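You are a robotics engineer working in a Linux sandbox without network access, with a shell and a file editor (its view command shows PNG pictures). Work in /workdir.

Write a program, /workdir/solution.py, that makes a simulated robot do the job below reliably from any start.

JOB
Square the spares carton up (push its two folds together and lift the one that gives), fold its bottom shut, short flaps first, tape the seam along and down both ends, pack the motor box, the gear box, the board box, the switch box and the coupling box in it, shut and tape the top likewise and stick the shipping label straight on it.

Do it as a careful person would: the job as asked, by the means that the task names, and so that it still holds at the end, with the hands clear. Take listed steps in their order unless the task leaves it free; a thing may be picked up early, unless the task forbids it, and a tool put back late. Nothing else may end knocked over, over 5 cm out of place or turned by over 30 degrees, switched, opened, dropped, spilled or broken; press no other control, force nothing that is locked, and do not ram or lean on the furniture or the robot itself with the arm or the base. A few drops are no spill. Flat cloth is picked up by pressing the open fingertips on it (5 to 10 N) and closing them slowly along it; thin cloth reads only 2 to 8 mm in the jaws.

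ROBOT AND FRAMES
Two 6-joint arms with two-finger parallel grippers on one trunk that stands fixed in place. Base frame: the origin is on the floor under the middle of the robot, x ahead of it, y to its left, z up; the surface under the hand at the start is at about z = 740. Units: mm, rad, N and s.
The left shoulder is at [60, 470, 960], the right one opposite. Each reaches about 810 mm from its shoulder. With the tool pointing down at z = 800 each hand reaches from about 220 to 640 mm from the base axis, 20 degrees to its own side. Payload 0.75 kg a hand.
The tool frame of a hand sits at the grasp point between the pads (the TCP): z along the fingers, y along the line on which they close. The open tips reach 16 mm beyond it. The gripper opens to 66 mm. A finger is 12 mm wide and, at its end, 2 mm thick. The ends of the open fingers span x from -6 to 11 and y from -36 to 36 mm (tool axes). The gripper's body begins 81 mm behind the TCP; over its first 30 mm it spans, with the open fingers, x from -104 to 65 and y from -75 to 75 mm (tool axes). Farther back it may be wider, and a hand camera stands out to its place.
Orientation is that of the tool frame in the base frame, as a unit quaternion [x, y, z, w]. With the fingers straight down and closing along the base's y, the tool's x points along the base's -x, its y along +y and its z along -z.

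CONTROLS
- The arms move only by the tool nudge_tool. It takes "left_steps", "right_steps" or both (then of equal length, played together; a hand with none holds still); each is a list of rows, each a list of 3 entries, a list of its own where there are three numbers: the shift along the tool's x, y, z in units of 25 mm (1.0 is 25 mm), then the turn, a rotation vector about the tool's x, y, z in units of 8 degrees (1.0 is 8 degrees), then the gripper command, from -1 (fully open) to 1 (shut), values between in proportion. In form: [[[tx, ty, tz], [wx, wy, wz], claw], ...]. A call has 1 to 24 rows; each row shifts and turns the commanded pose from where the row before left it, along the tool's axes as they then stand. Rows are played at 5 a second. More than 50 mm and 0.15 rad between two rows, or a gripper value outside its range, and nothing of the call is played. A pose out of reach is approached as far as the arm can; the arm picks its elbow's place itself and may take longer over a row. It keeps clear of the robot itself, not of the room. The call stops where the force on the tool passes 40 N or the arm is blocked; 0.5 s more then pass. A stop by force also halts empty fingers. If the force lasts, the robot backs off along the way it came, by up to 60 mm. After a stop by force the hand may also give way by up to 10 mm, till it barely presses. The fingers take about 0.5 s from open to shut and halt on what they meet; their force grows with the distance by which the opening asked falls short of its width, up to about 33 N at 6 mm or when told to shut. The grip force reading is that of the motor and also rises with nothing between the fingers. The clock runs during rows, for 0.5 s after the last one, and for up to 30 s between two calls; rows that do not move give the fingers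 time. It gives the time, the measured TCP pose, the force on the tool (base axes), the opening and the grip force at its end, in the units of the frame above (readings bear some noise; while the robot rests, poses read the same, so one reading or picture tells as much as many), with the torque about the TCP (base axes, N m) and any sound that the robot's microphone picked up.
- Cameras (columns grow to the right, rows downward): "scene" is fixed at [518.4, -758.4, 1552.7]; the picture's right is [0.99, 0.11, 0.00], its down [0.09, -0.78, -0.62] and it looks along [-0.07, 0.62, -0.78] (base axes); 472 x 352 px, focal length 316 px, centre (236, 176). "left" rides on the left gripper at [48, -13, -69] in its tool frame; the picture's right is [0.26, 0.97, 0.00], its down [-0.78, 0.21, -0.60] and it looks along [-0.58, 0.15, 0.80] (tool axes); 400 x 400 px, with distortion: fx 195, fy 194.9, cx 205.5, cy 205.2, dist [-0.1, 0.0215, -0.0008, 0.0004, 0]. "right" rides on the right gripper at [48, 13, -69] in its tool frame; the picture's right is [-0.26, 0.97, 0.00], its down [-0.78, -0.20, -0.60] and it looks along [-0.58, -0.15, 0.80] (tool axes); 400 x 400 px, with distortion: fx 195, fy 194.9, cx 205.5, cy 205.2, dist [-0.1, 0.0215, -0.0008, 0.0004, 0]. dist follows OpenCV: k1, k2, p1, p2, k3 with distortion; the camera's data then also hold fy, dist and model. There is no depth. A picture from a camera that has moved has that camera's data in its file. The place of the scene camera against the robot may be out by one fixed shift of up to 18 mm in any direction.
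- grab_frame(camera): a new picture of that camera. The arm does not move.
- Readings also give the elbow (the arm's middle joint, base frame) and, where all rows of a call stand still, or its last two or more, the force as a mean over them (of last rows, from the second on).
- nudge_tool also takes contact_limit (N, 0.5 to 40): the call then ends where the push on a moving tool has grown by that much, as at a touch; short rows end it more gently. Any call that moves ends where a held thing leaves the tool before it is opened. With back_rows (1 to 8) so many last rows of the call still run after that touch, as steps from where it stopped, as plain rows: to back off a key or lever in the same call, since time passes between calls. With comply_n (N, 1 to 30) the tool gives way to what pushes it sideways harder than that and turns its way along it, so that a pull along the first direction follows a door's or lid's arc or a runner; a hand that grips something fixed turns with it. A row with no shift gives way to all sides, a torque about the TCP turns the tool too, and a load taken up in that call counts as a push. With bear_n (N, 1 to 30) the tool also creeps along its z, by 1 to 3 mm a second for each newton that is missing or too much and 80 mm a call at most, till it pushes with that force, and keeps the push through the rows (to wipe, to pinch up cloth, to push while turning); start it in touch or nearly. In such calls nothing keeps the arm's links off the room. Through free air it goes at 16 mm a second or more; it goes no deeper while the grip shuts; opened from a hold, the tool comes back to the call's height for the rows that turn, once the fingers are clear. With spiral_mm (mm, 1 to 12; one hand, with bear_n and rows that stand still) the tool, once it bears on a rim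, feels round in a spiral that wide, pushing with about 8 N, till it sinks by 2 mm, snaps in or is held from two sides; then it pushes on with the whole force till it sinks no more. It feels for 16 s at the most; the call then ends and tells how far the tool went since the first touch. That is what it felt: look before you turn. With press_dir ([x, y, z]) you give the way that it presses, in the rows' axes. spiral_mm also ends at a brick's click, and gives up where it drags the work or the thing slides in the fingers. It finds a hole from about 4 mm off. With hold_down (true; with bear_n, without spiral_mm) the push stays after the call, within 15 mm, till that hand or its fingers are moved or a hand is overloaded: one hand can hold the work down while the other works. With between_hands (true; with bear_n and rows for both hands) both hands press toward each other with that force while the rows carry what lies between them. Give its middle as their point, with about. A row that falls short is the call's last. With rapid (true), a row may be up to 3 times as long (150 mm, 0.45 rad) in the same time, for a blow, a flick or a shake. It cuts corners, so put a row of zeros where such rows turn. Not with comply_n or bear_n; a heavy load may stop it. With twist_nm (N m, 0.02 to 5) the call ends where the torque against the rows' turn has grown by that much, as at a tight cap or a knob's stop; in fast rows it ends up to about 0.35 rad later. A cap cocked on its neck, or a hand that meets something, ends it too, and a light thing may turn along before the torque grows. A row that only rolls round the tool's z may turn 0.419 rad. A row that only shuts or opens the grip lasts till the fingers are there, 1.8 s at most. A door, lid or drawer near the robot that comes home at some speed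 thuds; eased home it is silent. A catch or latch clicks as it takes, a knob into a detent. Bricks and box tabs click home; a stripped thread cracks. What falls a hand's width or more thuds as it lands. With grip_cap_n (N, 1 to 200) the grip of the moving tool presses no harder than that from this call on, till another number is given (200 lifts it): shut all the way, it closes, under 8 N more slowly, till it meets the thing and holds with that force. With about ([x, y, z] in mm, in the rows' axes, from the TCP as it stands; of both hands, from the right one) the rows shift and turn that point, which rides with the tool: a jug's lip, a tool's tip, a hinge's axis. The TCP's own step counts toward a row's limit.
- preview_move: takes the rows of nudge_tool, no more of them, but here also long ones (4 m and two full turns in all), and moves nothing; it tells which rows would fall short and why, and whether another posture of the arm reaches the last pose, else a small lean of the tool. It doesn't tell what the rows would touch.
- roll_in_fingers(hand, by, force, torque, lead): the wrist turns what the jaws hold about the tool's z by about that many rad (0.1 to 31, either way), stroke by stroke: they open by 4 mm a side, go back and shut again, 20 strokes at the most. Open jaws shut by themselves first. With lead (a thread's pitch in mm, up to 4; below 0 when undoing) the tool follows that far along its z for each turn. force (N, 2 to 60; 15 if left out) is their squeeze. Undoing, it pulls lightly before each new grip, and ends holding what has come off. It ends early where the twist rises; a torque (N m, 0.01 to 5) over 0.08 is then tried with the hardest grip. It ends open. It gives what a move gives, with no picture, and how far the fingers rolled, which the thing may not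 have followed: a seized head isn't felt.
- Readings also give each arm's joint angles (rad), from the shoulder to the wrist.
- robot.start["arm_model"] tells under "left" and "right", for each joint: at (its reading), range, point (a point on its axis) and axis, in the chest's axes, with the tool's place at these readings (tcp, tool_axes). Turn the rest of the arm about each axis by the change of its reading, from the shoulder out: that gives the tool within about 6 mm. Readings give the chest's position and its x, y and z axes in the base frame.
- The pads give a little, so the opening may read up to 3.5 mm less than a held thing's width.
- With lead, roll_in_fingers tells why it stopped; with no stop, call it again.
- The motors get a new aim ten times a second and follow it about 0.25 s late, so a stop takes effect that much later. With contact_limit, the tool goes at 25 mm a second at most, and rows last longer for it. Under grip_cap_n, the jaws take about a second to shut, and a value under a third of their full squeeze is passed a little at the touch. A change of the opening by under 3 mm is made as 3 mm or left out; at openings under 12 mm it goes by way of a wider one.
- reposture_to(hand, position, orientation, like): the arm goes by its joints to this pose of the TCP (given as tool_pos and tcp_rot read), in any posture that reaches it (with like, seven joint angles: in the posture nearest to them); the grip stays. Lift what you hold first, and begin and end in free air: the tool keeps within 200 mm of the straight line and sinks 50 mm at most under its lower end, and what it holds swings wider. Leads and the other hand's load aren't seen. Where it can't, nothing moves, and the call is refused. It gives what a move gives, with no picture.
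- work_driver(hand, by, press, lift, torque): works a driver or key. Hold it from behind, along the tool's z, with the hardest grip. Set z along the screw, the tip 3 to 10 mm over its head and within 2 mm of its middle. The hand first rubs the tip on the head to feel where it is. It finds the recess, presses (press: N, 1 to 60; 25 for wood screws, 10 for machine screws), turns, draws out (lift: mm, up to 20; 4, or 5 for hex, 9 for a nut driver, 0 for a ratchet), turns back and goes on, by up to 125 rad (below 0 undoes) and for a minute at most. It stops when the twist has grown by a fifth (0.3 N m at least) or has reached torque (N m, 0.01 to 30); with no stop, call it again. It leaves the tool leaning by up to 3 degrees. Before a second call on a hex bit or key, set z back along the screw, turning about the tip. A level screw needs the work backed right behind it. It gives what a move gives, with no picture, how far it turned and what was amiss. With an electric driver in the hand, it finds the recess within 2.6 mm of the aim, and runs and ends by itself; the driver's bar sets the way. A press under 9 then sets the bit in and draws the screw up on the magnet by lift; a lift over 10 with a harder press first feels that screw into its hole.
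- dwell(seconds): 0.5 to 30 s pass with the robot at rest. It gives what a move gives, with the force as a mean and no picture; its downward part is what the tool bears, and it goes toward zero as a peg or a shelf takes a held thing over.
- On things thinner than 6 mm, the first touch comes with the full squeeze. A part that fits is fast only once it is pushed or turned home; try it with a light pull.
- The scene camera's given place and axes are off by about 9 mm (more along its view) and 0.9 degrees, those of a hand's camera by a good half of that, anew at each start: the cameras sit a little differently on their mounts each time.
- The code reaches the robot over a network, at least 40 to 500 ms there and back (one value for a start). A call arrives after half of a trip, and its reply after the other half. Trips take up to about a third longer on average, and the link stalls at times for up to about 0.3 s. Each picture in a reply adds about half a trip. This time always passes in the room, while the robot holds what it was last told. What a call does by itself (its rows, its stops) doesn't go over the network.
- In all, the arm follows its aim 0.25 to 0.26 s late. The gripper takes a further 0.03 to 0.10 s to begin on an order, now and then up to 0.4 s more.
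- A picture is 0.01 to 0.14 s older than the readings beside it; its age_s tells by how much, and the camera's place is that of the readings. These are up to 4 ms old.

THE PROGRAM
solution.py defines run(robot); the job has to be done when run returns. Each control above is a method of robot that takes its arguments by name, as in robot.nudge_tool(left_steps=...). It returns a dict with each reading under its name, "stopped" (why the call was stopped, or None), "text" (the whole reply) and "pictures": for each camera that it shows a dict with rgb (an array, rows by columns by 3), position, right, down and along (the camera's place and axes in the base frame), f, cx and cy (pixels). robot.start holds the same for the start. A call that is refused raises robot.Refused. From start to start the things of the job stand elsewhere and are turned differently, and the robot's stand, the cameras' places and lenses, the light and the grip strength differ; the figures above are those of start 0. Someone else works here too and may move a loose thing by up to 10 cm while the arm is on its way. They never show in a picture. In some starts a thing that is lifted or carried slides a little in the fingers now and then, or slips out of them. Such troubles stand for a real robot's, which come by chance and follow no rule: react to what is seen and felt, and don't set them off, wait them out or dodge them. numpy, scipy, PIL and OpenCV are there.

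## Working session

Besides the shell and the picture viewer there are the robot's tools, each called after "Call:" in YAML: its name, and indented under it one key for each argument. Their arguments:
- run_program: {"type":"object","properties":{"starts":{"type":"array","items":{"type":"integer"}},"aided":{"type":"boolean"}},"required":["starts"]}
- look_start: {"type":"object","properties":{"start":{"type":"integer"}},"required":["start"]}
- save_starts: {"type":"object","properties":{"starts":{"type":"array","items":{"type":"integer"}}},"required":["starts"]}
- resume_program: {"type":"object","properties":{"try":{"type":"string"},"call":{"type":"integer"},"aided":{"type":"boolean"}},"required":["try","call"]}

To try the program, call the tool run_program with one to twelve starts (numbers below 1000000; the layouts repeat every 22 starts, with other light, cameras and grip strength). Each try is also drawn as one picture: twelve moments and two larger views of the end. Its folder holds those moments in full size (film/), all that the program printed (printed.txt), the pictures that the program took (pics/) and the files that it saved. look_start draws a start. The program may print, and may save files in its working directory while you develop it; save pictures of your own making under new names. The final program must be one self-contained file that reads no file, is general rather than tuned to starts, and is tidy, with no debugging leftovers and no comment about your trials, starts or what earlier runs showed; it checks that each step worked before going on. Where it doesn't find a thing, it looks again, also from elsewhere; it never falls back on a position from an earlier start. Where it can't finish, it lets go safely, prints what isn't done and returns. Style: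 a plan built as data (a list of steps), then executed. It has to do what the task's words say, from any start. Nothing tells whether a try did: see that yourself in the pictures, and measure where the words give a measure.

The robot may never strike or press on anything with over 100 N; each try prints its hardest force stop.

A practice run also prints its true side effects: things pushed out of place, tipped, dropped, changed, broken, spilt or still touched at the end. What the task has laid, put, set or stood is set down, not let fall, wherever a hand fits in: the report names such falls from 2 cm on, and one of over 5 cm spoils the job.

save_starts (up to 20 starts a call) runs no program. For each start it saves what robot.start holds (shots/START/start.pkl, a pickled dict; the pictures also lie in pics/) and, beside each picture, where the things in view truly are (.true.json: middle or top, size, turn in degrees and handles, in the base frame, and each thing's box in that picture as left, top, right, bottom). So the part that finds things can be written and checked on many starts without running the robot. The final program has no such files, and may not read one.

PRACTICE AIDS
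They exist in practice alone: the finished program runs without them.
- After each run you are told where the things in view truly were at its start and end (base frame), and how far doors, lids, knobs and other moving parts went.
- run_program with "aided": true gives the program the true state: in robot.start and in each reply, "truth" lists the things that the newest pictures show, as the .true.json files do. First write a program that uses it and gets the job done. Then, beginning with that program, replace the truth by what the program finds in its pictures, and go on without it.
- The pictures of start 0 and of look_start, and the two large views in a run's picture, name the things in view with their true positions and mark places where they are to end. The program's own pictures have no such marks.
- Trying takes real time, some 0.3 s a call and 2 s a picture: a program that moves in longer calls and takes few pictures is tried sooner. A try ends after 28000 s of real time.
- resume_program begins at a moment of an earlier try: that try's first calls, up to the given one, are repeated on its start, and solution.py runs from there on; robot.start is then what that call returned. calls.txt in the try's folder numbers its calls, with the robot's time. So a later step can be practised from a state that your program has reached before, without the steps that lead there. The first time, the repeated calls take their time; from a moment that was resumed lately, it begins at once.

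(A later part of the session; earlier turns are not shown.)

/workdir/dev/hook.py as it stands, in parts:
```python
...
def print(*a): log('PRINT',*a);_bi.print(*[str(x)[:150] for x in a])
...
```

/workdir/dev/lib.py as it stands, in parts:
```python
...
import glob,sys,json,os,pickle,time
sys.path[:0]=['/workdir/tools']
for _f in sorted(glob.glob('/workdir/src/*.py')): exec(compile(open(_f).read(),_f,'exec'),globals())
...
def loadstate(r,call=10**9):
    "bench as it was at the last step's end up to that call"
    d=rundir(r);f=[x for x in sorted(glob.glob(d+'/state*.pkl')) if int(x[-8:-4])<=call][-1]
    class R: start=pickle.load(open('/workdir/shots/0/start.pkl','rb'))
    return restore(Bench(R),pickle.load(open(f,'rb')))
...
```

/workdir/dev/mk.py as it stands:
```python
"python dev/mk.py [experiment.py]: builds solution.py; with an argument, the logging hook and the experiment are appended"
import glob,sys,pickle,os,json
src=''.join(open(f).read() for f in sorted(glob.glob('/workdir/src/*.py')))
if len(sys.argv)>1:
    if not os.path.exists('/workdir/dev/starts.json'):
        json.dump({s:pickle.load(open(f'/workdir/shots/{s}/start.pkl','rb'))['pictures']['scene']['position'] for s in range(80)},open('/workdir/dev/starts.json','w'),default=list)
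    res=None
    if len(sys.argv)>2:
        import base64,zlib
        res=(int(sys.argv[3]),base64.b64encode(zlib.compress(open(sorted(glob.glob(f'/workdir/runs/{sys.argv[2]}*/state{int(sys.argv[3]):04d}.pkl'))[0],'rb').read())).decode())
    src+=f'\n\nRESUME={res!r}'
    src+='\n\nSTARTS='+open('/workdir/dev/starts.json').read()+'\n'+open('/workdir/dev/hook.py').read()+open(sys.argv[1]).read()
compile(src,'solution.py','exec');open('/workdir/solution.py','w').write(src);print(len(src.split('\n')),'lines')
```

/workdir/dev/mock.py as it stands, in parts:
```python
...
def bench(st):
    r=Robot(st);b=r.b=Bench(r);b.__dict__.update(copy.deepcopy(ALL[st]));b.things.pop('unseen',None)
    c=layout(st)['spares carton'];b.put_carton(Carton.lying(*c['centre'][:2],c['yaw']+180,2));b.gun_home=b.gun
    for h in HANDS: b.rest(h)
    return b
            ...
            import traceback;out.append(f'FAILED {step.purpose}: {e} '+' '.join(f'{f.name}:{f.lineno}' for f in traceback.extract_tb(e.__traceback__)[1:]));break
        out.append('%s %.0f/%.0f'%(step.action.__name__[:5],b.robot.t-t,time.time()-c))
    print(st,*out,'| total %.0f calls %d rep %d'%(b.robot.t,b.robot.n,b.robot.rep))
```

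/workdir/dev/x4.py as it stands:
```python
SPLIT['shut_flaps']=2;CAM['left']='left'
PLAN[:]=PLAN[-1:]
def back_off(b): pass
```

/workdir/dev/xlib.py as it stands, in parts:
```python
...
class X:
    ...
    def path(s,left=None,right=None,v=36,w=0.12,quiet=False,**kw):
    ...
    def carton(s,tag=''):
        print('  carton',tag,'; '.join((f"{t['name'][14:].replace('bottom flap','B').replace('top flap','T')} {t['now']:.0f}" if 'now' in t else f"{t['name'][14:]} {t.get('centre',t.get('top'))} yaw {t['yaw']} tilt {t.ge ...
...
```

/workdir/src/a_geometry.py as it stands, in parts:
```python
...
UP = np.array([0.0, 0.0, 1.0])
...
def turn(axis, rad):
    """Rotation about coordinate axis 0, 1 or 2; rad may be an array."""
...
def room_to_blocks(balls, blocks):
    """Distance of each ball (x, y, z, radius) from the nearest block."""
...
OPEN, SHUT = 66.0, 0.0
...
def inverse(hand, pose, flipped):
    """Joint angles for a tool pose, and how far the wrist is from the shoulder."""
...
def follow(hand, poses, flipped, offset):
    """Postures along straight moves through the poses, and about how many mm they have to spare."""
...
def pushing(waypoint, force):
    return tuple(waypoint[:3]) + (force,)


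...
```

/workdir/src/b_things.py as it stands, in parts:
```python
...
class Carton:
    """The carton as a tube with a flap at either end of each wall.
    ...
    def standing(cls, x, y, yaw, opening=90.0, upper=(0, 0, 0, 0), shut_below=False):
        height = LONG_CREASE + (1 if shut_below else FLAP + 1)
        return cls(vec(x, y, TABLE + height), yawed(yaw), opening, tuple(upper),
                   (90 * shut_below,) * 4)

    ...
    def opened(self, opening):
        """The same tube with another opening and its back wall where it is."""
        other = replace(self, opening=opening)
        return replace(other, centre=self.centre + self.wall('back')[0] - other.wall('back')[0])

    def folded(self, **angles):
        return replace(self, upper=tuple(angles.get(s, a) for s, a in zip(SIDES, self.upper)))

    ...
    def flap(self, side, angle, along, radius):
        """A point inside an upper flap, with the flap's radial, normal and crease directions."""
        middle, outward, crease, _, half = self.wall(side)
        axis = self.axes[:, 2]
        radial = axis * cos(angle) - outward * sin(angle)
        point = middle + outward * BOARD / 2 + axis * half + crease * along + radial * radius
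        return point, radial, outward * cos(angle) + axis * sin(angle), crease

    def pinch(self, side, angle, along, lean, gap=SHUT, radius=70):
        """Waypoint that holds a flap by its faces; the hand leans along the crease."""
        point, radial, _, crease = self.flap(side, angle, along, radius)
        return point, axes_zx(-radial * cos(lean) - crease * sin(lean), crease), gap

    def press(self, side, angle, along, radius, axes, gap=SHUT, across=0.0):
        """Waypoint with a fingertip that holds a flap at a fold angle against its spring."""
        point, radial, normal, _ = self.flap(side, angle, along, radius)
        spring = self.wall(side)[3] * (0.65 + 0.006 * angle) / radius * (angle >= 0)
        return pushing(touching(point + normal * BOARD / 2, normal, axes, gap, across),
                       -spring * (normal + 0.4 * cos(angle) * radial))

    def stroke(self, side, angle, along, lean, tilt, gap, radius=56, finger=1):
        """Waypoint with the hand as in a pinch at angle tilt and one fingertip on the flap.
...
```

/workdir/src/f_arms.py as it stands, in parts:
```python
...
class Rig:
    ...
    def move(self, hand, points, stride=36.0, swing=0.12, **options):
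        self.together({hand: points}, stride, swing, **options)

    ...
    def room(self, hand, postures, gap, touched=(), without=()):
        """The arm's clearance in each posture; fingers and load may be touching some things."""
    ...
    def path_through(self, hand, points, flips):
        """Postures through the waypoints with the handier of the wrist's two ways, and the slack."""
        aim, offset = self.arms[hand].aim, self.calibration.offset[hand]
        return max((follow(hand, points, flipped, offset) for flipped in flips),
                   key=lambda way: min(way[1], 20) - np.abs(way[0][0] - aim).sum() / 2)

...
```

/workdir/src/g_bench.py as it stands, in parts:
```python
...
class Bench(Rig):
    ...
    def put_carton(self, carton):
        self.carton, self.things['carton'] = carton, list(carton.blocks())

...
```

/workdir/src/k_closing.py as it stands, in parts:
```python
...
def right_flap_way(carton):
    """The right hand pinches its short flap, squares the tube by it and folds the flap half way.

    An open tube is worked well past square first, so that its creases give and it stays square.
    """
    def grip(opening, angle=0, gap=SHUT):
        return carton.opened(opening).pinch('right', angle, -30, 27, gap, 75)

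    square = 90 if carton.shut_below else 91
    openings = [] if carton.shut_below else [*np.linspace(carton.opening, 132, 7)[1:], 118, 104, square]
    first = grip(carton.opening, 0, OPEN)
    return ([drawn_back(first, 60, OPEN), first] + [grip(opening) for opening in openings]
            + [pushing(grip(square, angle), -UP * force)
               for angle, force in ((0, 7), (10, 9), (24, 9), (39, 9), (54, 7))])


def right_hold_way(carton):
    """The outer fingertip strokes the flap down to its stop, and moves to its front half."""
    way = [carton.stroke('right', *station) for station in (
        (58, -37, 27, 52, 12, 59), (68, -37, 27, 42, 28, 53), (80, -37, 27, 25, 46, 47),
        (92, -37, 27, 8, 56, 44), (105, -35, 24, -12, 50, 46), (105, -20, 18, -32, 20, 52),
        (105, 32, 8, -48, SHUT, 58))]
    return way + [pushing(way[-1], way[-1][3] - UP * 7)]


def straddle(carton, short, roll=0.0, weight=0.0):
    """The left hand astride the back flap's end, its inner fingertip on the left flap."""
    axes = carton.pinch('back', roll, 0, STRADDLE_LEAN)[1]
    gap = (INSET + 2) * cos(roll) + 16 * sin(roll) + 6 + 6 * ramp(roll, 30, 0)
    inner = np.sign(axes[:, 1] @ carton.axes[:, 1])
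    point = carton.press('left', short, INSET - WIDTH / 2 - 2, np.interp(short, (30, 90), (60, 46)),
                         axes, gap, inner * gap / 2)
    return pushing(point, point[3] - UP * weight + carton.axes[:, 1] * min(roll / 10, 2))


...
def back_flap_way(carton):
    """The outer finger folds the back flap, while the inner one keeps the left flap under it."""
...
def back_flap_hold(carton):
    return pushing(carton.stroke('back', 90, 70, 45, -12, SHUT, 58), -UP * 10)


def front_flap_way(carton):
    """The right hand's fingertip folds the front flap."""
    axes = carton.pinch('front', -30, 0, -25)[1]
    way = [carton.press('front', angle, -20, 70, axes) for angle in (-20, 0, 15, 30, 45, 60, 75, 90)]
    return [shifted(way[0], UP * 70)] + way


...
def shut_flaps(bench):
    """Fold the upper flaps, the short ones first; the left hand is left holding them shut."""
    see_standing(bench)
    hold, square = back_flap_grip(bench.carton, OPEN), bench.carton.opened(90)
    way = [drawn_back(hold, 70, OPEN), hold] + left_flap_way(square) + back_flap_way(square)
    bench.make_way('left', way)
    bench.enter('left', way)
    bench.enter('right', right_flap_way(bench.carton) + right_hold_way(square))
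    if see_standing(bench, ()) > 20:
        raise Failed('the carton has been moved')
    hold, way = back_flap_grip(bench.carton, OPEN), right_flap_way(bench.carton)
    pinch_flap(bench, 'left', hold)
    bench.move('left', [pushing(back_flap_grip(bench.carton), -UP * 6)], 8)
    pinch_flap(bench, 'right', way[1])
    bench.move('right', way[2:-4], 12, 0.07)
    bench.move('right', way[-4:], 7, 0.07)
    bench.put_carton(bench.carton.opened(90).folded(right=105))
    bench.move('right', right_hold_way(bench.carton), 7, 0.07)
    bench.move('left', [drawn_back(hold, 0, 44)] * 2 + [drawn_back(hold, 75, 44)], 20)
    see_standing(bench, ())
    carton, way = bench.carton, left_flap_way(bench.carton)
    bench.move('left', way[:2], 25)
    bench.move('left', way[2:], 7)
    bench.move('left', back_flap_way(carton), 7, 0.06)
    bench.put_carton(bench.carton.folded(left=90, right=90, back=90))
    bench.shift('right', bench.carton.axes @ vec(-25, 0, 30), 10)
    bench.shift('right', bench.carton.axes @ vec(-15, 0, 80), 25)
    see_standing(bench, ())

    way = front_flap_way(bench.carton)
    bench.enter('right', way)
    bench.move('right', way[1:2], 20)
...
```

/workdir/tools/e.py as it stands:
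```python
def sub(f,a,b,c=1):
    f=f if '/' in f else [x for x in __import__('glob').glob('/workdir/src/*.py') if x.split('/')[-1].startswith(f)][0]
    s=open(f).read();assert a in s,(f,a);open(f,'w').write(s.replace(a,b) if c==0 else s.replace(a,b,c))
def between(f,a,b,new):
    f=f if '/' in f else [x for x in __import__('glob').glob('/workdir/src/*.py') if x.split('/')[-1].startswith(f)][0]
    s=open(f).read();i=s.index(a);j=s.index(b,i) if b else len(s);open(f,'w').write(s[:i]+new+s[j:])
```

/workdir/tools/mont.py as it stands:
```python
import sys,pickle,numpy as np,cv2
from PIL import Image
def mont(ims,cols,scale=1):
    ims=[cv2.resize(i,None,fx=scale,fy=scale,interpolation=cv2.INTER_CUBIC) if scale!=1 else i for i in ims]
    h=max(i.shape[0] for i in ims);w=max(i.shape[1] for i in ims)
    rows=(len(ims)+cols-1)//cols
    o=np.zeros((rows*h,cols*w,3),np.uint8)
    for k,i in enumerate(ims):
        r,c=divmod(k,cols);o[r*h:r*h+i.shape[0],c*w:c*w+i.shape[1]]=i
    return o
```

```bash
cd /workdir && dev/p 074 200
```

```text
/workdir/runs/074_start0
START 0
resumed; lags [array([ 1.2,  1.2, -1.7]), array([ 0.8, -0.4, -0.3])]
== fold the bottom shut () call 169 t351
  #170 see [ 440.  -140.6  122.    51.4] -> [ 439.9 -140.5  122.    51.3] front [ 353.8 -131.7  877.5] | truth  [352, -135, 876] y-58.0 t90; backW 127; leftW 53; rightW 53
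  #173 see [ 439.9 -140.5  122.    51.3] -> [ 439.9 -139.9  121.9   52. ] front [ 353.7 -131.8  877.5] | truth  [352, -135, 876] y-58.0 t90; backW 127; leftW 53; rightW 53
#174 t358 pinch_flap:1796 shut_flaps:1919 | l lag(-1,1,-1) r0 g65.8 F(0,0,0) est(-1,1,-1) rd19
    snap 175:  [352, -135, 876] y-58.0 t90; backW 127; leftW 53; rightW 53
#177 t361 grip:1145 pinch_flap:1797 | l lag(-1,1,-1) r0 g2.5 F(0,0,0) est(0,0,0) rd10
#178 t362 shut_flaps:1920 | l lag(0,0,-1) r1 g2.5 F(0,0,-6) est(2,-2,-5) rd20
    snap 179:  [351, -135, 877] y-58.0 t90; backW 128; frontT 2; leftW 52; rightW 52
#181 t364 pinch_flap:1796 shut_flaps:1921 | r lag(1,-1,1) r0 g66.1 F(0,0,0) est(0,0,0) rd5
    snap 182:  [351, -135, 877] y-58.0 t90; backW 128; frontT 2; leftW 52; rightW 52
#183 t366 grip:1145 pinch_flap:1797 | r lag(1,-1,-1) r0 g2.5 F(0,0,0) est(0,0,1) rd4
#184 t369 shut_flaps:1922 | r lag(0,0,-2) r0 g2.5 F(0,0,0) est(0,0,1) rd11
    snap 185:  [360, -208, 877] y-58.0 t90; leftB -2; leftW 77; rightW 77
#186 t372 shut_flaps:1922 | r lag(0,1,-1) r0 g2.5 F(0,0,0) est(-1,0,0) rd13
    snap 187:  [401, -274, 877] y-58.0 t90; leftB -2; leftW 104; rightW 104
#188 t375 shut_flaps:1922 | r lag(0,1,-1) r1 g2.5 F(0,0,0) est(0,0,1) rd16
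    snap 189:  [468, -314, 877] y-58.0 t90; backW 50; leftB -8; rightW 130
#190 t378 shut_flaps:1922 | r lag(2,0,-1) r1 g2.5 F(0,0,0) est(0,0,1) rd15
    snap 191:  [403, -274, 876] y-58.0 t90; leftB -2; leftW 104; rightW 104
#192 t380 shut_flaps:1922 | r lag(1,0,-1) r0 g2.5 F(0,0,-7) est(1,0,-6) rd12
    snap 193:  [377, -243, 876] y-58.0 t90; leftW 90; rightW 90
#194 t383 shut_flaps:1923 | r lag(1,-1,-1) r1 g2.5 F(0,0,-9) est(1,1,-8) rd13
    snap 195:  [376, -244, 876] y-58.0 t90; leftW 90; rightB 24; rightW 90
#196 t386 shut_flaps:1923 | r lag(1,1,-2) r1 g2.5 F(0,0,-7) est(-2,-1,-5) rd12
    snap 197:  [377, -243, 876] y-58.0 t90; backW 90; leftW 90; rightB 56; rightW 90
#198 t388 shut_flaps:1925 | r lag(2,-3,4) r0 g28.8 F(0,1,-3) est(-1,1,-5) rd4
    snap 199:  [374, -235, 876] y-58.0 t90; backW 93; leftW 87; rightB 61; rightW 87
#200 t391 shut_flaps:1925 | r lag(5,-1,19) r2 g54.6 F(0,0,-5) est(5,4,-13) rd13
    snap 201:  [376, -234, 876] y-58.0 t90; backW 93; leftW 87; rightB 66; rightW 87
#202 t395 shut_flaps:1925 | r lag(1,1,-2) r0 g19.3 F(0,-1,-4) est(0,-1,-2) rd10
    snap 203:  [372, -237, 876] y-58.0 t90; backW 92; frontT 3; leftW 88; rightB 108; rightW 88
#204 t398 shut_flaps:1925 | r lag(4,0,-1) r0 g0.0 F(0,-1,-11) est(-1,-1,-9) rd17
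    snap 205:  [371, -238, 876] y-58.0 t90; backW 92; leftW 88; rightB 109; rightW 88
#206 t400 shut_flaps:1926 | l lag(-1,-3,0) r0 g44.0 F(0,0,0) est(0,1,1) rd1
    snap 207:  [369, -239, 876] y-58.0 t90; backW 92; leftW 88; rightB 109; rightW 88
#209 t403 shut_flaps:1926 | l lag(-1,1,-2) r0 g44.0 F(0,0,0) est(-1,2,-1) rd17
    snap 210:  [369, -239, 876] y-58.0 t90; backW 92; frontT 4; leftW 88; rightB 109; rightW 88
  #212 see [ 452.2 -193.9  121.9   90. ] -> [ 448.7 -193.6  123.2   91.1] front [ 375.9 -241.3  877.5] | truth  [369, -239, 876] y-58.0 t90; backW 92; frontT 4; leftW 88; rightB 109; rightW 88
#213 t407 shut_flaps:1929 | l lag(-1,1,-1) r0 g49.8 F(0,0,0) est(1,0,-1) rd5
    snap 214:  [369, -239, 876] y-58.0 t90; backW 92; frontT 4; leftW 88; rightB 109; rightW 88
#216 t410 shut_flaps:1930 | l lag(-2,2,-8) r1 g49.8 F(1,-2,-1) est(0,0,-1) rd18
    snap 217:  [371, -242, 879] y-58.0 t90; backW 92; leftB 5; leftW 88; rightB 110; rightW 88
#219 t412 shut_flaps:1930 | l lag(0,5,-11) r1 g49.8 F(1,-1,-3) est(0,-1,-2) rd21
    snap 220:  [392, -237, 884] y-70.0 t90; backW 92; leftB 8; leftW 88; rightB 113; rightW 88
#222 t415 shut_flaps:1930 | l lag(8,12,-10) r2 g49.6 F(0,-1,-4) est(2,-7,-4) rd18
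    snap 223: backB -2; backT -2; backW 92; leftW 88; rightB 114; rightW 88
#225 t418 shut_flaps:1930 | l lag(15,14,-1) r2 g49.3 F(0,1,-9) est(2,-8,-10) rd21
    snap 226: backB -2; backT -2; backW 92; leftW 88; rightB 113; rightW 88
#228 t421 shut_flaps:1931 | l lag(19,17,1) r3 g47.9 F(-2,0,-9) est(-4,-4,-10) rd26
    snap 229: backB -2; backW 92; leftW 88; rightB 113; rightW 88
#231 t425 shut_flaps:1931 | l lag(0,7,-27) r3 g41.2 F(-2,0,-6) est(-3,-1,0) rd22
    snap 232: backB -2; backW 92; leftW 88; rightB 112; rightW 88
#234 t429 shut_flaps:1931 | l lag(24,25,-24) r5 g37.8 F(-1,-1,-4) est(-5,-3,0) rd8
    snap 235:  [409, -247, 884] y-77.0 t90; backB -3; backW 92; frontB -4; leftW 88; rightB 113; rightW 88
#237 t433 shut_flaps:1931 | l lag(0,7,-23) r3 g43.4 F(0,0,-5) est(0,-1,0) rd20
    snap 238:  [395, -277, 876] y-68.0 t90; backB -5; backW 92; frontB -4; leftW 88; rightB 108; rightW 88
#240 t436 shut_flaps:1931 | l lag(-6,9,-38) r5 g0.0 F(0,0,-10) est(1,-1,-2) rd5
    snap 241:  [395, -277, 876] y-68.0 t90; backB -5; backW 92; frontB -4; leftW 88; rightB 108; rightW 88
#243 t439 shut_flaps:1933 | r lag(2,-1,-3) r0 g0.0 F(0,0,0) est(0,0,2) rd5
    snap 244:  [402, -292, 876] y-65.0 t90; backW 92; leftW 88; rightB 82; rightW 88
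#245 t441 shut_flaps:1934 | r lag(3,0,1) r0 g0.0 F(0,0,0) est(1,0,1) rd5
    snap 246:  [402, -292, 876] y-65.0 t90; backW 92; leftW 88; rightB 82; rightW 88
  #247 see [ 448.7 -193.6  123.2   90. ] -> [ 487.3 -255.4  115.    83. ] front [ 408.5 -292.1  877.5] | truth  [402, -292, 876] y-65.0 t90; backW 92; leftW 88; rightB 82; rightW 88
#249 t447 shut_flaps:1939 | r lag(2,-1,2) r0 g0.0 F(0,0,0) est(1,1,0) rd4
    snap 250:  [402, -292, 876] y-65.0 t90; backW 92; leftW 88; rightB 82; rightW 88
#251 t450 shut_flaps:1940 | r lag(1,-1,-1) r0 g0.0 F(2,1,-2) est(1,1,-3) rd10
    snap 252:  [414, -285, 887] y-65.0 t94; backW 93; frontB 2; leftW 87; rightB 70; rightW 87
#253 t452 shut_flaps:1940 | r lag(0,-1,-3) r0 g0.0 F(1,1,-3) est(1,1,-1) rd10
    snap 254:  [437, -275, 909] y-65.0 t102; frontB 2; leftW 87; rightB 70; rightW 87
#255 t455 shut_flaps:1940 | r lag(2,0,13) r1 g0.0 F(1,0,-4) est(4,3,-11) rd23
    snap 256:  [456, -264, 913] y-66.0 t106; backB -2; leftW 87; rightB 69; rightW 87
#257 t457 shut_flaps:1940 | r lag(5,2,34) r4 g0.0 F(0,0,-4) est(7,5,-23) rd38
    snap 258:  [460, -261, 916] y-66.0 t107; backB -3; leftW 87; rightB 69; rightW 87
PRINT trouble in "fold the bottom shut": the left arm cannot follow its way
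   cpu 2 site [ 452.6 -194.1  119.6]
MARK 258
PRINT not done: fold the bottom shut
```

```bash
cd /workdir && cat > /tmp/t23.py <<'E'
import sys;sys.path.insert(0,'/workdir/dev')
from lib import *
b=loadstate('070_start0',183)
c=Carton.standing(452,-194,120)
res=[]
blocks=np.vstack([c.folded(right=108,back=a).blocks()[[7]] for a in (0,20,40,55,70,80,90)]+[c.folded(right=108).blocks()[[0,1,2,3,6]]])
for al,lean,tilt,roll in itertools.product((22,28,34,40),(-20,-10,0,10,20),(-55,-45,-35,-25,-10),(-90,-60,-30,0,30,60,90)):
    axes=c.pinch('right',tilt,al,lean)[1]@turn(2,np.radians(roll))
    w=c.press('right',108,al,72,axes)
    q,sp=inverse('right',w,False);k=follow('right',[w],False,np.zeros(6))[1]
    balls=b.arms['right'].balls(q,0)
    r=room_to_blocks(balls,blocks)
    res.append((round(min(r.min(),k/3),1),al,lean,tilt,roll,round(k),int(r.argmin())))
for r in sorted(res,reverse=True)[:14]: print(r)
print([r for r in sorted(res,reverse=True) if r[4]==0][:5])
E
python /tmp/t23.py
```

```text
(np.float64(3.0), 40, -10, -35, 30, 95, 33)
(np.float64(2.0), 28, 0, -35, 30, 117, 33)
(np.float64(1.0), 34, 0, -55, -90, 115, 42)
(np.float64(0.6), 22, 10, -45, 60, 144, 50)
(np.float64(0.2), 40, -10, -45, 30, 91, 30)
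(np.float64(0.1), 28, 0, -45, 30, 114, 30)
(np.float64(-0.0), 40, 0, -55, -90, 120, 42)
(np.float64(0.0), 28, 10, -45, 60, 149, 50)
(np.float64(-0.1), 28, 0, -55, -90, 109, 48)
(np.float64(-0.3), 34, 0, -35, 30, 123, 64)
(np.float64(-0.3), 34, 0, -45, 30, 119, 64)
(np.float64(-0.6), 40, 0, -45, 60, 124, 48)
(np.float64(-0.8), 34, 10, -45, 60, 154, 51)
(np.float64(-1.2), 28, 0, -25, 30, 120, 62)
[(np.float64(-3.7), 28, 0, -45, 0, 109, 62), (np.float64(-4.6), 28, 0, -55, 0, 106, 30), (np.float64(-5.1), 40, 10, -35, 0, 157, 63), (np.float64(-5.2), 22, 0, -45, 0, 104, 30), (np.float64(-5.3), 40, 10, -25, 0, 160, 64)]
```

```bash
cd /workdir && cat > /tmp/t23.py <<'E'
import sys;sys.path.insert(0,'/workdir/dev')
from lib import *
b=loadstate('070_start0',183)
c=Carton.standing(452,-194,120)
def search(ang,rad,als,backs):
    res=[]
    blocks=np.vstack([c.folded(right=ang,back=a).blocks()[[7]] for a in backs]+[c.folded(right=ang).blocks()[[0,1,2,3,6]]])
    for al,lean,tilt,roll in itertools.product(als,(-10,0,10,20),(-60,-50,-40,-25,-10,0),(-90,-60,-30,0,30,60,90)):
        axes=c.pinch('right',tilt,al,lean)[1]@turn(2,np.radians(roll))
        w=c.press('right',ang,al,rad,axes)
        q,sp=inverse('right',w,False);k=follow('right',[w],False,np.zeros(6))[1]
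        r=room_to_blocks(b.arms['right'].balls(q,0),blocks)
        res.append((round(float(min(r.min(),k/3)),1),al,lean,tilt,roll,round(k),int(r.argmin())))
    print(sorted(res,reverse=True)[:6]);print([r for r in sorted(res,reverse=True) if r[4]==0][:5])
search(95,42,(24,30,36,42),(0,20,40,55,70,80,90))
search(110,72,(-30,-20,-10,0,10),(0,))
E
python /tmp/t23.py
```

```text
[(13.2, 42, 0, -50, -90, 110, 20), (13.2, 36, 0, -50, -90, 105, 20), (12.7, 30, 10, -50, -90, 134, 29), (12.7, 24, 10, -50, -90, 129, 29), (11.3, 36, 0, -40, 60, 109, 18), (11.1, 36, 0, -40, 90, 108, 50)]
[(7.8, 42, 0, -50, 0, 106, 18), (7.8, 36, 0, -50, 0, 101, 18), (7.8, 30, 0, -50, 0, 96, 18), (7.6, 42, -10, -50, 0, 76, 18), (7.5, 36, -10, -50, 0, 71, 24)]
[(20.6, -20, 20, -10, -30, 144, 64), (20.6, -20, 20, -25, -30, 141, 64), (19.0, -20, 20, -25, 30, 148, 30), (18.7, -20, 20, 0, 30, 139, 62), (18.4, 0, 10, -25, 30, 131, 64), (17.8, -20, 20, 0, -30, 140, 62)]
[(13.4, -20, 20, 0, 0, 140, 62), (11.6, -10, 20, 0, 0, 137, 64), (11.6, -10, 20, -10, 0, 143, 64), (11.5, -20, 20, -10, 0, 143, 62), (10.9, -10, 20, -25, 0, 149, 62)]
```

```bash
cd /workdir && python - <<'E'
import sys;sys.path.insert(0,'/workdir/tools')
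from e import *
between('k_closing','def right_hold_way(carton):','def straddle(','''def right_hold_way(carton):
    """The outer fingertip strokes the flap down to its stop; then the hand bears on its far edge."""
    way = [carton.stroke('right', *station) for station in (
        (58, -37, 27, 52, 12, 59), (68, -37, 27, 42, 28, 53), (80, -37, 27, 25, 46, 47),
        (92, -37, 27, 8, 56, 44), (105, -33, 24, -10, 50, 46), (107, -24, 21, -5, SHUT, 71))]
    return way + [pushing(way[-1], -UP * 12)]


def right_aside_way(carton):
    """The fingertip keeps the right flap down from outside, clear of the back flap."""
    return [carton.stroke('right', angle, along, lean, tilt, SHUT, radius)
            for angle, along, lean, tilt, radius in (
                (104, -20, 20, -8, 66), (97, -5, 12, -35, 52), (95, 34, 0, -50, 44))]


''')
sub('k_closing',"square = 90 if carton.shut_below else 91","square = 90 if carton.shut_below else 94")
sub('k_closing',"np.interp(short, (30, 90), (60, 46))","np.interp(short, (15, 90), (73, 46))")
sub('k_closing',"    bench.move('left', back_flap_way(carton), 7, 0.06)","    bench.move('right', right_aside_way(carton), 10)\n    bench.move('left', back_flap_way(carton), 7, 0.06)")
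sub('k_closing',"right_hold_way(square))","right_hold_way(square)\n                + right_aside_way(square))")
sub('k_closing',"carton.stroke('back', 90, 70, 45, -12, SHUT, 58), -UP * 10)","carton.stroke('back', 90, 70, 45, -12, SHUT, 69), -UP * 13)")
sub('k_closing',"way = [carton.press('front', angle, -20, 70, axes)","way = [carton.press('front', angle, -20, np.interp(angle, (15, 90), (74, 62)), axes)\n          ")
E
python dev/mk.py dev/x4.py 066_start0 169
```

```text
2236 lines
```

Call:
resume_program:
  try: "066_start0"
  call: 169
  aided: true

```text
start 0: the program ran to its end; ended at 397 s after 35 calls; force stops 1, the hardest at 40 N; side effects: sc carton back bottom is still touched; sc carton right bottom is still touched; picture: runs/075_start0/film.png
truly, at the start (base frame, mm): spares carton middle [420.0, -255.0, 742.0], turned -71.0 degrees; motor box middle [376.0, -40.0, 763.0], turned -94.0 degrees; spares carton inside top [378.0, -269.0, 828.0], turned -71.0 degrees; gear box middle [441.0, 102.0, 756.0], turned 21.0 degrees; board box middle [501.0, -26.0, 751.0], turned -78.0 degrees; switch box middle [379.0, 196.0, 753.0], turned 48.0 degrees; coupling box middle [593.0, -156.0, 755.0], turned 106.0 degrees; shipping label middle [557.0, 163.0, 815.0], turned -75.0 degrees; spares carton left bottom flap middle [323.0, -251.0, 749.0], turned to 0.0 degrees (shut 90.0, open 0.0); spares carton left wall middle [408.0, -221.0, 749.0], turned to 2.0 degrees (shut 90.0, open 0.0); spares carton front bottom flap middle [331.0, -286.0, 742.0], turned to 0.0 degrees (shut 90.0, open 0.0); spares carton left top flap middle [493.0, -192.0, 749.0], turned to 0.0 degrees (shut 90.0, open 0.0); spares carton front top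 flap middle [508.0, -223.0, 742.0], turned to 0.0 degrees (shut 90.0, open 0.0); spares carton back bottom flap middle [388.0, -446.0, 752.0], turned to 0.0 degrees (shut 90.0, open 0.0); spares carton back wall middle [476.0, -415.0, 752.0], turned to 178.0 degrees (shut 90.0, open 0.0); label feeder middle [582.0, 169.0, 777.0], turned -75.0 degrees
truly, at the end (base frame, mm): spares carton middle [376.0, -235.0, 877.0], turned -58.0 degrees; motor box middle [370.0, -794.0, 763.0], turned 134.0 degrees; spares carton inside top [449.0, -189.0, 921.0], turned -58.0 degrees; shipping label middle [557.0, 163.0, 815.0], turned -75.0 degrees; spares carton right bottom flap middle [496.0, -261.0, 941.0], turned to 66.1 degrees (shut 90.0, open 0.0); spares carton back bottom flap middle [527.0, -149.0, 970.0], turned to -0.4 degrees (shut 90.0, open 0.0); spares carton left bottom flap middle [387.0, -89.0, 966.0], turned to -0.1 degrees (shut 90.0, open 0.0); spares carton right wall middle [516.0, -295.0, 876.0], turned to 87.6 degrees (shut 90.0, open 0.0); spares carton back wall middle [526.0, -149.0, 876.0], turned to 92.4 degrees (shut 90.0, open 0.0); spares carton front bottom flap middle [375.0, -236.0, 970.0], turned to -1.4 degrees (shut 90.0, open 0.0); spares carton left wall middle [387.0, -89.0, 877.0], turned to 87.6 degrees (shut 90.0, open 0.0); spares carton right top flap middle [516.0, -296.0, 787.0], turned to 0.0 degrees (shut 90.0, open 0.0); spares carton back top flap middle [525.0, -150.0, 783.0], turned to 2.2 degrees (shut 90.0, open 0.0); spares carton front top flap middle [376.0, -235.0, 783.0], turned to 0.3 degrees (shut 90.0, open 0.0); spares carton left top flap middle [386.0, -88.0, 787.0], turned to -1.4 degrees (shut 90.0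, open 0.0); leaflet middle [848.0, -249.0, 873.0], turned -72.0 degrees
truly, parts that move: spares carton left bottom flap turns from 90 (shut) to 0 (open) degrees: 0 at the start, -7.4 to 0.8 on the way, -0.1 at the end; spares carton left wall turns from 90 (shut) to 0 (open) degrees: 2 at the start, 2 to 129.3 on the way, 87.6 at the end; spares carton front bottom flap turns from 90 (shut) to 0 (open) degrees: 0 at the start, -2.1 to 0 on the way, -1.4 at the end; spares carton left top flap turns from 90 (shut) to 0 (open) degrees: 0 at the start, -1.4 to 0 on the way, -1.4 at the end; spares carton front top flap turns from 90 (shut) to 0 (open) degrees: 0 at the start, -0.2 to 1.2 on the way, 0.3 at the end; spares carton back bottom flap turns from 90 (shut) to 0 (open) degrees: 0 at the start, -0.6 to 0.6 on the way, -0.4 at the end; spares carton back wall turns from 90 (shut) to 0 (open) degrees: 178 at the start, 50.4 to 178 on the way, 92.4 at the end; spares carton right bottom flap turns from 90 (shut) to 0 (open) degrees: -0 at the start, -0.7 to 67.8 on the way, 66.1 at the end
trouble in "fold the bottom shut": stopped in row 3 (right hand): the force on the tool passed its limit at 40 N (the readings are from after the stop
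not done: fold the bottom shut
```

```bash
cd /workdir && dev/p 075 200 | tail -n +26
```

```text
    snap 195:  [381, -253, 876] y-58.0 t90; leftW 94; rightB 24; rightW 94
#196 t386 shut_flaps:1931 | r lag(2,1,-2) r1 g2.5 F(0,0,-7) est(-1,0,-5) rd12
    snap 197:  [384, -251, 876] y-58.0 t90; backW 86; frontB -2; leftW 94; rightB 56; rightW 94
#198 t388 shut_flaps:1933 | r lag(4,-4,8) r1 g29.1 F(0,1,-3) est(0,2,-6) rd6
    snap 199:  [375, -234, 876] y-58.0 t90; backW 93; leftW 87; rightB 54; rightW 87
#200 t391 shut_flaps:1933 | r lag(8,-6,22) r3 g54.6 F(0,0,-5) est(4,5,-16) rd14
    snap 201:  [375, -233, 876] y-58.0 t90; backW 93; leftW 87; rightB 57; rightW 87
#202 t394 shut_flaps:1933 | r lag(19,-1,39) r6 g40.9 F(0,0,-3) est(0,3,-18) rd26
    snap 203:  [375, -234, 876] y-58.0 t90; backW 93; leftW 87; rightB 62; rightW 87
#204 STOP ['shut_flaps:1933'] stopped in row 3 (right hand): the force on the tool passed its limit at 40 N (t [-2.   0.1  2.2]
PRINT trouble in "fold the bottom shut": stopped in row 3 (right hand): the force on the tool passed its limit at 40 N (the readings are from after the stop); the commanded pose is now the measured on
   cpu 1 site [ 452.6 -194.1  119.6]
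MARK 204
PRINT not done: fold the bottom shut
```

```bash
cd /workdir && python - <<'E'
import sys;sys.path.insert(0,'/workdir/tools')
from e import *
between('k_closing','def right_hold_way(carton):','def straddle(','''def right_hold_way(carton):
    """The outer fingertip strokes the flap down to its stop, and bears on it there."""
    way = [carton.stroke('right', *station) for station in (
        (58, -61, 35, 53, 12, 69), (70, -62, 35, 46, 22, 70), (84, -58, 33, 32, 32, 70),
        (96, -48, 30, 14, 34, 70), (107, -28, 22, -5, 30, 70))]
    return way + [pushing(way[-1], -UP * 12)]


def right_aside_way(carton):
    """The fingertip keeps the right flap down from outside, clear of the back flap."""
    return [carton.stroke('right', *station) for station in (
        (104, -25, 20, -12, 28, 66), (97, -5, 12, -35, 12, 50), (95, 34, 0, -50, 12, 42))]


''')
sub('k_closing',"angle, -30, 27, gap, 75)","angle, -50, 35, gap, 80)")
sub('k_closing',"else 94","else 91")
E
cat > /tmp/t20.py <<'E'
import sys;sys.path.insert(0,'/workdir/dev')
from lib import *
b=loadstate('066_start0',169);c=b.carton;sq=c.opened(90)
def rooms(h,W,cs):
    out=[]
    for w,cc in zip(W,cs):
        b.put_carton(cc);q,sl=b.path_through(h,[w],(False,))
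        out.append('%.0f/%.0f'%(b.room(h,q,w[2],['carton'],('arm',))[0],sl))
    print(h,*out)
W=right_flap_way(c);rooms('right',W,[c,c]+[c.opened(o) for o in [*np.linspace(c.opening, 132, 7)[1:], 118, 104, 91]]+[sq.folded(right=a) for a in (0,10,24,39,54)])
W=right_hold_way(sq)+right_aside_way(sq);rooms('right',W,[sq.folded(right=a) for a in (58,70,84,96,107,107,104,97,95)])
print(b.path_through('right',right_flap_way(c)+W,(False,))[1])
E
python /tmp/t20.py; python dev/mk.py dev/x4.py 066_start0 169
```

```text
right 62/109 15/109 15/124 15/125 15/126 15/113 15/91 15/64 15/92 15/114 15/127 15/127 15/118 14/114 14/132 14/160
right 14/155 12/150 17/133 25/113 17/141 17/141 19/132 15/106 7/92
64.01646986714252
2235 lines
```

Call:
resume_program:
  try: "066_start0"
  call: 169
  aided: true

```text
start 0: the program ran to its end; ended at 460 s after 94 calls; force stops 0; side effects: sc carton is still touched; picture: runs/076_start0/film.png
truly, at the start (base frame, mm): spares carton middle [420.0, -255.0, 742.0], turned -71.0 degrees; motor box middle [376.0, -40.0, 763.0], turned -94.0 degrees; spares carton inside top [378.0, -269.0, 828.0], turned -71.0 degrees; gear box middle [441.0, 102.0, 756.0], turned 21.0 degrees; board box middle [501.0, -26.0, 751.0], turned -78.0 degrees; switch box middle [379.0, 196.0, 753.0], turned 48.0 degrees; coupling box middle [593.0, -156.0, 755.0], turned 106.0 degrees; shipping label middle [557.0, 163.0, 815.0], turned -75.0 degrees; spares carton left bottom flap middle [323.0, -251.0, 749.0], turned to 0.0 degrees (shut 90.0, open 0.0); spares carton left wall middle [408.0, -221.0, 749.0], turned to 2.0 degrees (shut 90.0, open 0.0); spares carton front bottom flap middle [331.0, -286.0, 742.0], turned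 to 0.0 degrees (shut 90.0, open 0.0); spares carton left top flap middle [493.0, -192.0, 749.0], turned to 0.0 degrees (shut 90.0, open 0.0); spares carton front top flap middle [508.0, -223.0, 742.0], turned to 0.0 degrees (shut 90.0, open 0.0); spares carton back bottom flap middle [388.0, -446.0, 752.0], turned to 0.0 degrees (shut 90.0, open 0.0); spares carton back wall middle [476.0, -415.0, 752.0], turned to 178.0 degrees (shut 90.0, open 0.0); label feeder middle [582.0, 169.0, 777.0], turned -75.0 degrees
truly, at the end (base frame, mm): spares carton middle [471.0, -252.0, 911.0], turned -75.0 degrees; spares carton inside top [563.0, -228.0, 932.0], turned -75.0 degrees; shipping label middle [557.0, 163.0, 815.0], turned -75.0 degrees; spares carton front bottom flap middle [496.0, -245.0, 1002.0], turned to 1.5 degrees (shut 90.0, open 0.0); spares carton left wall middle [523.0, -116.0, 889.0], turned to 87.3 degrees (shut 90.0, open 0.0); spares carton right bottom flap middle [589.0, -307.0, 942.0], turned to 79.1 degrees (shut 90.0, open 0.0); spares carton left top flap middle [500.0, -122.0, 802.0], turned to 0.3 degrees (shut 90.0, open 0.0); spares carton right wall middle [584.0, -352.0, 889.0], turned to 87.3 degrees (shut 90.0, open 0.0); spares carton left bottom flap middle [545.0, -111.0, 976.0], turned to 1.0 degrees (shut 90.0, open 0.0); spares carton front top flap middle [449.0, -257.0, 821.0], turned to 1.2 degrees (shut 90.0, open 0.0); spares carton back bottom flap middle [661.0, -210.0, 957.0], turned to -2.5 degrees (shut 90.0, open 0.0); spares carton back wall middle [635.0, -217.0, 867.0], turned to 92.7 degrees (shut 90.0, open 0.0); spares carton right top flap middle [561.0, -359.0, 802.0], turned to -1.4 degrees (shut 90.0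, open 0.0); spares carton back top flap middle [604.0, -225.0, 779.0], turned to 11.3 degrees (shut 90.0, open 0.0); label feeder middle [582.0, 169.0, 777.0], turned -75.0 degrees; leaflet middle [848.0, -249.0, 873.0], turned -72.0 degrees
truly, parts that move: spares carton left bottom flap turns from 90 (shut) to 0 (open) degrees: 0 at the start, -8 to 5 on the way, 1 at the end; spares carton left wall turns from 90 (shut) to 0 (open) degrees: 2 at the start, 2 to 129.9 on the way, 87.3 at the end; spares carton front bottom flap turns from 90 (shut) to 0 (open) degrees: 0 at the start, 0 to 1.8 on the way, 1.5 at the end; spares carton left top flap turns from 90 (shut) to 0 (open) degrees: 0 at the start, -1.4 to 0.3 on the way, 0.3 at the end; spares carton front top flap turns from 90 (shut) to 0 (open) degrees: 0 at the start, 0 to 5.5 on the way, 1.2 at the end; spares carton back bottom flap turns from 90 (shut) to 0 (open) degrees: 0 at the start, -2.5 to 4 on the way, -2.5 at the end; spares carton back wall turns from 90 (shut) to 0 (open) degrees: 178 at the start, 50.1 to 178 on the way, 92.7 at the end; spares carton right bottom flap turns from 90 (shut) to 0 (open) degrees: -0 at the start, -0.8 to 121.8 on the way, 79.1 at the end
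trouble in "fold the bottom shut": the left arm cannot follow its way
not done: fold the bottom shut
```

```bash
cd /workdir && dev/p 076 200 | tail -n +22
```

```text
    snap 191:  [401, -273, 877] y-58.0 t90; backW 76; leftB -2; leftW 104; rightW 104
#192 t380 shut_flaps:1929 | r lag(0,-1,0) r1 g2.5 F(0,0,-7) est(2,1,-7) rd8
    snap 193:  [377, -244, 877] y-58.0 t90; leftW 90; rightW 90
#194 t383 shut_flaps:1930 | r lag(0,-1,-1) r1 g2.5 F(0,0,-9) est(3,1,-8) rd15
    snap 195:  [376, -243, 876] y-58.0 t90; backW 90; leftW 90; rightB 24; rightW 90
#196 t386 shut_flaps:1930 | r lag(1,3,-3) r1 g2.5 F(0,0,-7) est(-1,-1,-4) rd12
    snap 197:  [378, -242, 876] y-58.0 t90; backW 90; leftW 90; rightB 56; rightW 90
#198 t388 shut_flaps:1932 | r lag(8,-12,5) r2 g22.7 F(0,0,-3) est(-3,3,-4) rd9
    snap 199:  [378, -232, 877] y-58.0 t90; backW 93; leftW 87; rightB 59; rightW 87
#200 t392 shut_flaps:1932 | r lag(2,-3,1) r0 g35.3 F(0,0,-3) est(0,1,-3) rd12
    snap 201:  [374, -237, 876] y-58.0 t90; backT 2; backW 92; leftW 88; rightB 95; rightW 88
#202 t395 shut_flaps:1932 | r lag(-3,-4,-16) r3 g29.1 F(0,0,-12) est(1,1,-3) rd6
    snap 203:  [373, -238, 876] y-58.0 t90; backW 92; frontT 4; leftW 88; rightB 120; rightW 88
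#204 t396 shut_flaps:1933 | l lag(3,1,0) r0 g44.2 F(0,0,0) est(-1,1,1) rd3
    snap 205:  [370, -240, 876] y-58.0 t90; backW 93; frontT 6; leftW 87; rightB 121; rightW 87
#207 t399 shut_flaps:1933 | l lag(1,1,-2) r0 g44.2 F(0,0,0) est(-1,1,0) rd16
    snap 208:  [370, -240, 876] y-58.0 t90; backW 93; frontT 5; leftW 87; rightB 121; rightW 87
  #213 see [ 452.2 -194.   121.9   90. ] -> [ 449.8 -195.3  123.1   77.5] front [ 377.  -242.9  877.5] | truth  [370, -240, 876] y-58.0 t90; backT -2; backW 93; frontT 5; leftW 87; rightB 121; rightW 
#214 t404 shut_flaps:1936 | l lag(0,1,-1) r0 g50.4 F(0,0,0) est(0,0,0) rd4
    snap 215:  [371, -240, 876] y-58.0 t90; backT -2; backW 93; frontT 5; leftW 87; rightB 122; rightW 87
#217 t408 shut_flaps:1937 | l lag(-2,1,-6) r1 g50.4 F(1,-1,-1) est(0,0,-1) rd15
    snap 218:  [376, -245, 882] y-58.0 t90; backW 93; frontT 3; leftB 5; leftW 87; rightB 122; rightW 87
#220 t410 shut_flaps:1937 | l lag(-2,1,-11) r1 g50.4 F(1,-1,-2) est(0,1,0) rd17
    snap 221:  [401, -251, 877] y-70.0 t90; backW 92; leftW 88; rightB 95; rightW 88
#223 t414 shut_flaps:1937 | l lag(-3,3,-17) r2 g50.4 F(0,0,-4) est(0,1,0) rd5
    snap 224:  [402, -256, 880] y-70.0 t90; backW 92; leftW 88; rightB 91; rightW 88
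#226 t416 shut_flaps:1937 | l lag(-7,8,-39) r5 g50.4 F(0,1,-9) est(0,0,0) rd5
    snap 227:  [402, -258, 876] y-70.0 t90; backW 92; leftW 88; rightB 90; rightW 88
#229 t419 shut_flaps:1938 | r lag(0,-1,-6) r1 g12.0 F(0,0,-4) est(1,0,-1) rd11
    snap 230:  [404, -277, 876] y-69.0 t90; backW 92; leftW 88; rightB 89; rightW 88
#231 t421 shut_flaps:1938 | r lag(8,9,19) r5 g12.3 F(0,0,-5) est(-3,-3,-8) rd19
    snap 232:  [406, -283, 881] y-69.0 t90; backB 4; backW 92; leftW 88; rightB 89; rightW 88
#233 t425 shut_flaps:1939 | l lag(-14,1,-38) r4 g47.3 F(-2,0,-9) est(-1,1,0) rd5
    snap 234:  [406, -283, 881] y-69.0 t90; backB 4; backW 92; leftW 88; rightB 89; rightW 88
#236 t428 shut_flaps:1939 | l lag(-13,-5,-23) r2 g41.2 F(-2,0,-6) est(-1,1,-1) rd12
    snap 237:  [407, -283, 881] y-69.0 t90; backB 4; backW 92; leftW 88; rightB 88; rightW 88
#239 t432 shut_flaps:1939 | l lag(-8,-2,-17) r2 g38.4 F(-1,-1,-4) est(-1,1,0) rd5
    snap 240:  [407, -283, 881] y-69.0 t90; backB 4; backW 92; leftW 88; rightB 88; rightW 88
#242 t436 shut_flaps:1939 | l lag(-2,5,-23) r3 g44.2 F(0,0,-5) est(-1,1,0) rd11
    snap 243:  [407, -283, 881] y-69.0 t90; backB 4; backW 92; leftW 88; rightB 88; rightW 88
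#245 t439 shut_flaps:1939 | l lag(-8,13,-49) r7 g0.0 F(0,0,-13) est(1,-2,-3) rd4
    snap 246:  [407, -283, 881] y-69.0 t90; backB 4; backW 92; leftW 88; rightB 88; rightW 88
#248 t441 shut_flaps:1941 | r lag(2,-1,2) r0 g12.3 F(0,0,0) est(0,0,-1) rd14
    snap 249:  [415, -271, 876] y-75.0 t90; backW 92; leftW 88; rightB 84; rightW 88
#250 t444 shut_flaps:1942 | r lag(2,0,2) r0 g12.3 F(0,0,0) est(0,0,0) rd15
    snap 251:  [415, -271, 876] y-75.0 t90; backW 92; leftW 88; rightB 84; rightW 88
  #252 see [ 449.8 -195.3  123.1   90. ] -> [ 504.2 -248.6  105.2  119.1] front [ 420.2 -271.4  877.5] | truth  [415, -271, 876] y-75.0 t90; backW 92; leftW 88; rightB 84; rightW 88
#254 t450 shut_flaps:1947 | r lag(1,1,0) r0 g0.0 F(0,0,0) est(0,0,1) rd4
    snap 255:  [415, -271, 876] y-75.0 t90; backW 92; leftW 88; rightB 84; rightW 88
#256 t453 shut_flaps:1948 | r lag(2,-2,-1) r0 g0.0 F(2,1,-2) est(2,1,-1) rd8
    snap 257:  [429, -268, 888] y-75.0 t94; backT 3; backW 92; frontB 2; leftW 88; rightB 84; rightW 88
#258 t455 shut_flaps:1948 | r lag(0,-1,-3) r0 g0.0 F(2,0,-3) est(1,0,-2) rd9
    snap 259:  [452, -262, 909] y-75.0 t102; backT 4; backW 92; frontB 2; leftW 88; rightB 83; rightW 88
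#260 t458 shut_flaps:1948 | r lag(1,2,11) r1 g0.0 F(1,0,-4) est(5,2,-10) rd22
    snap 261:  [468, -254, 909] y-75.0 t104; backT 12; backW 92; leftW 88; rightB 79; rightW 88
#262 t460 shut_flaps:1948 | r lag(5,4,30) r3 g0.0 F(0,0,-5) est(8,4,-21) rd38
    snap 263:  [471, -252, 911] y-75.0 t105; backB -2; backT 11; backW 93; leftW 87; rightB 79; rightW 87
PRINT trouble in "fold the bottom shut": the left arm cannot follow its way
   cpu 2 site [ 452.6 -194.1  119.6]
MARK 263
PRINT not done: fold the bottom shut
```

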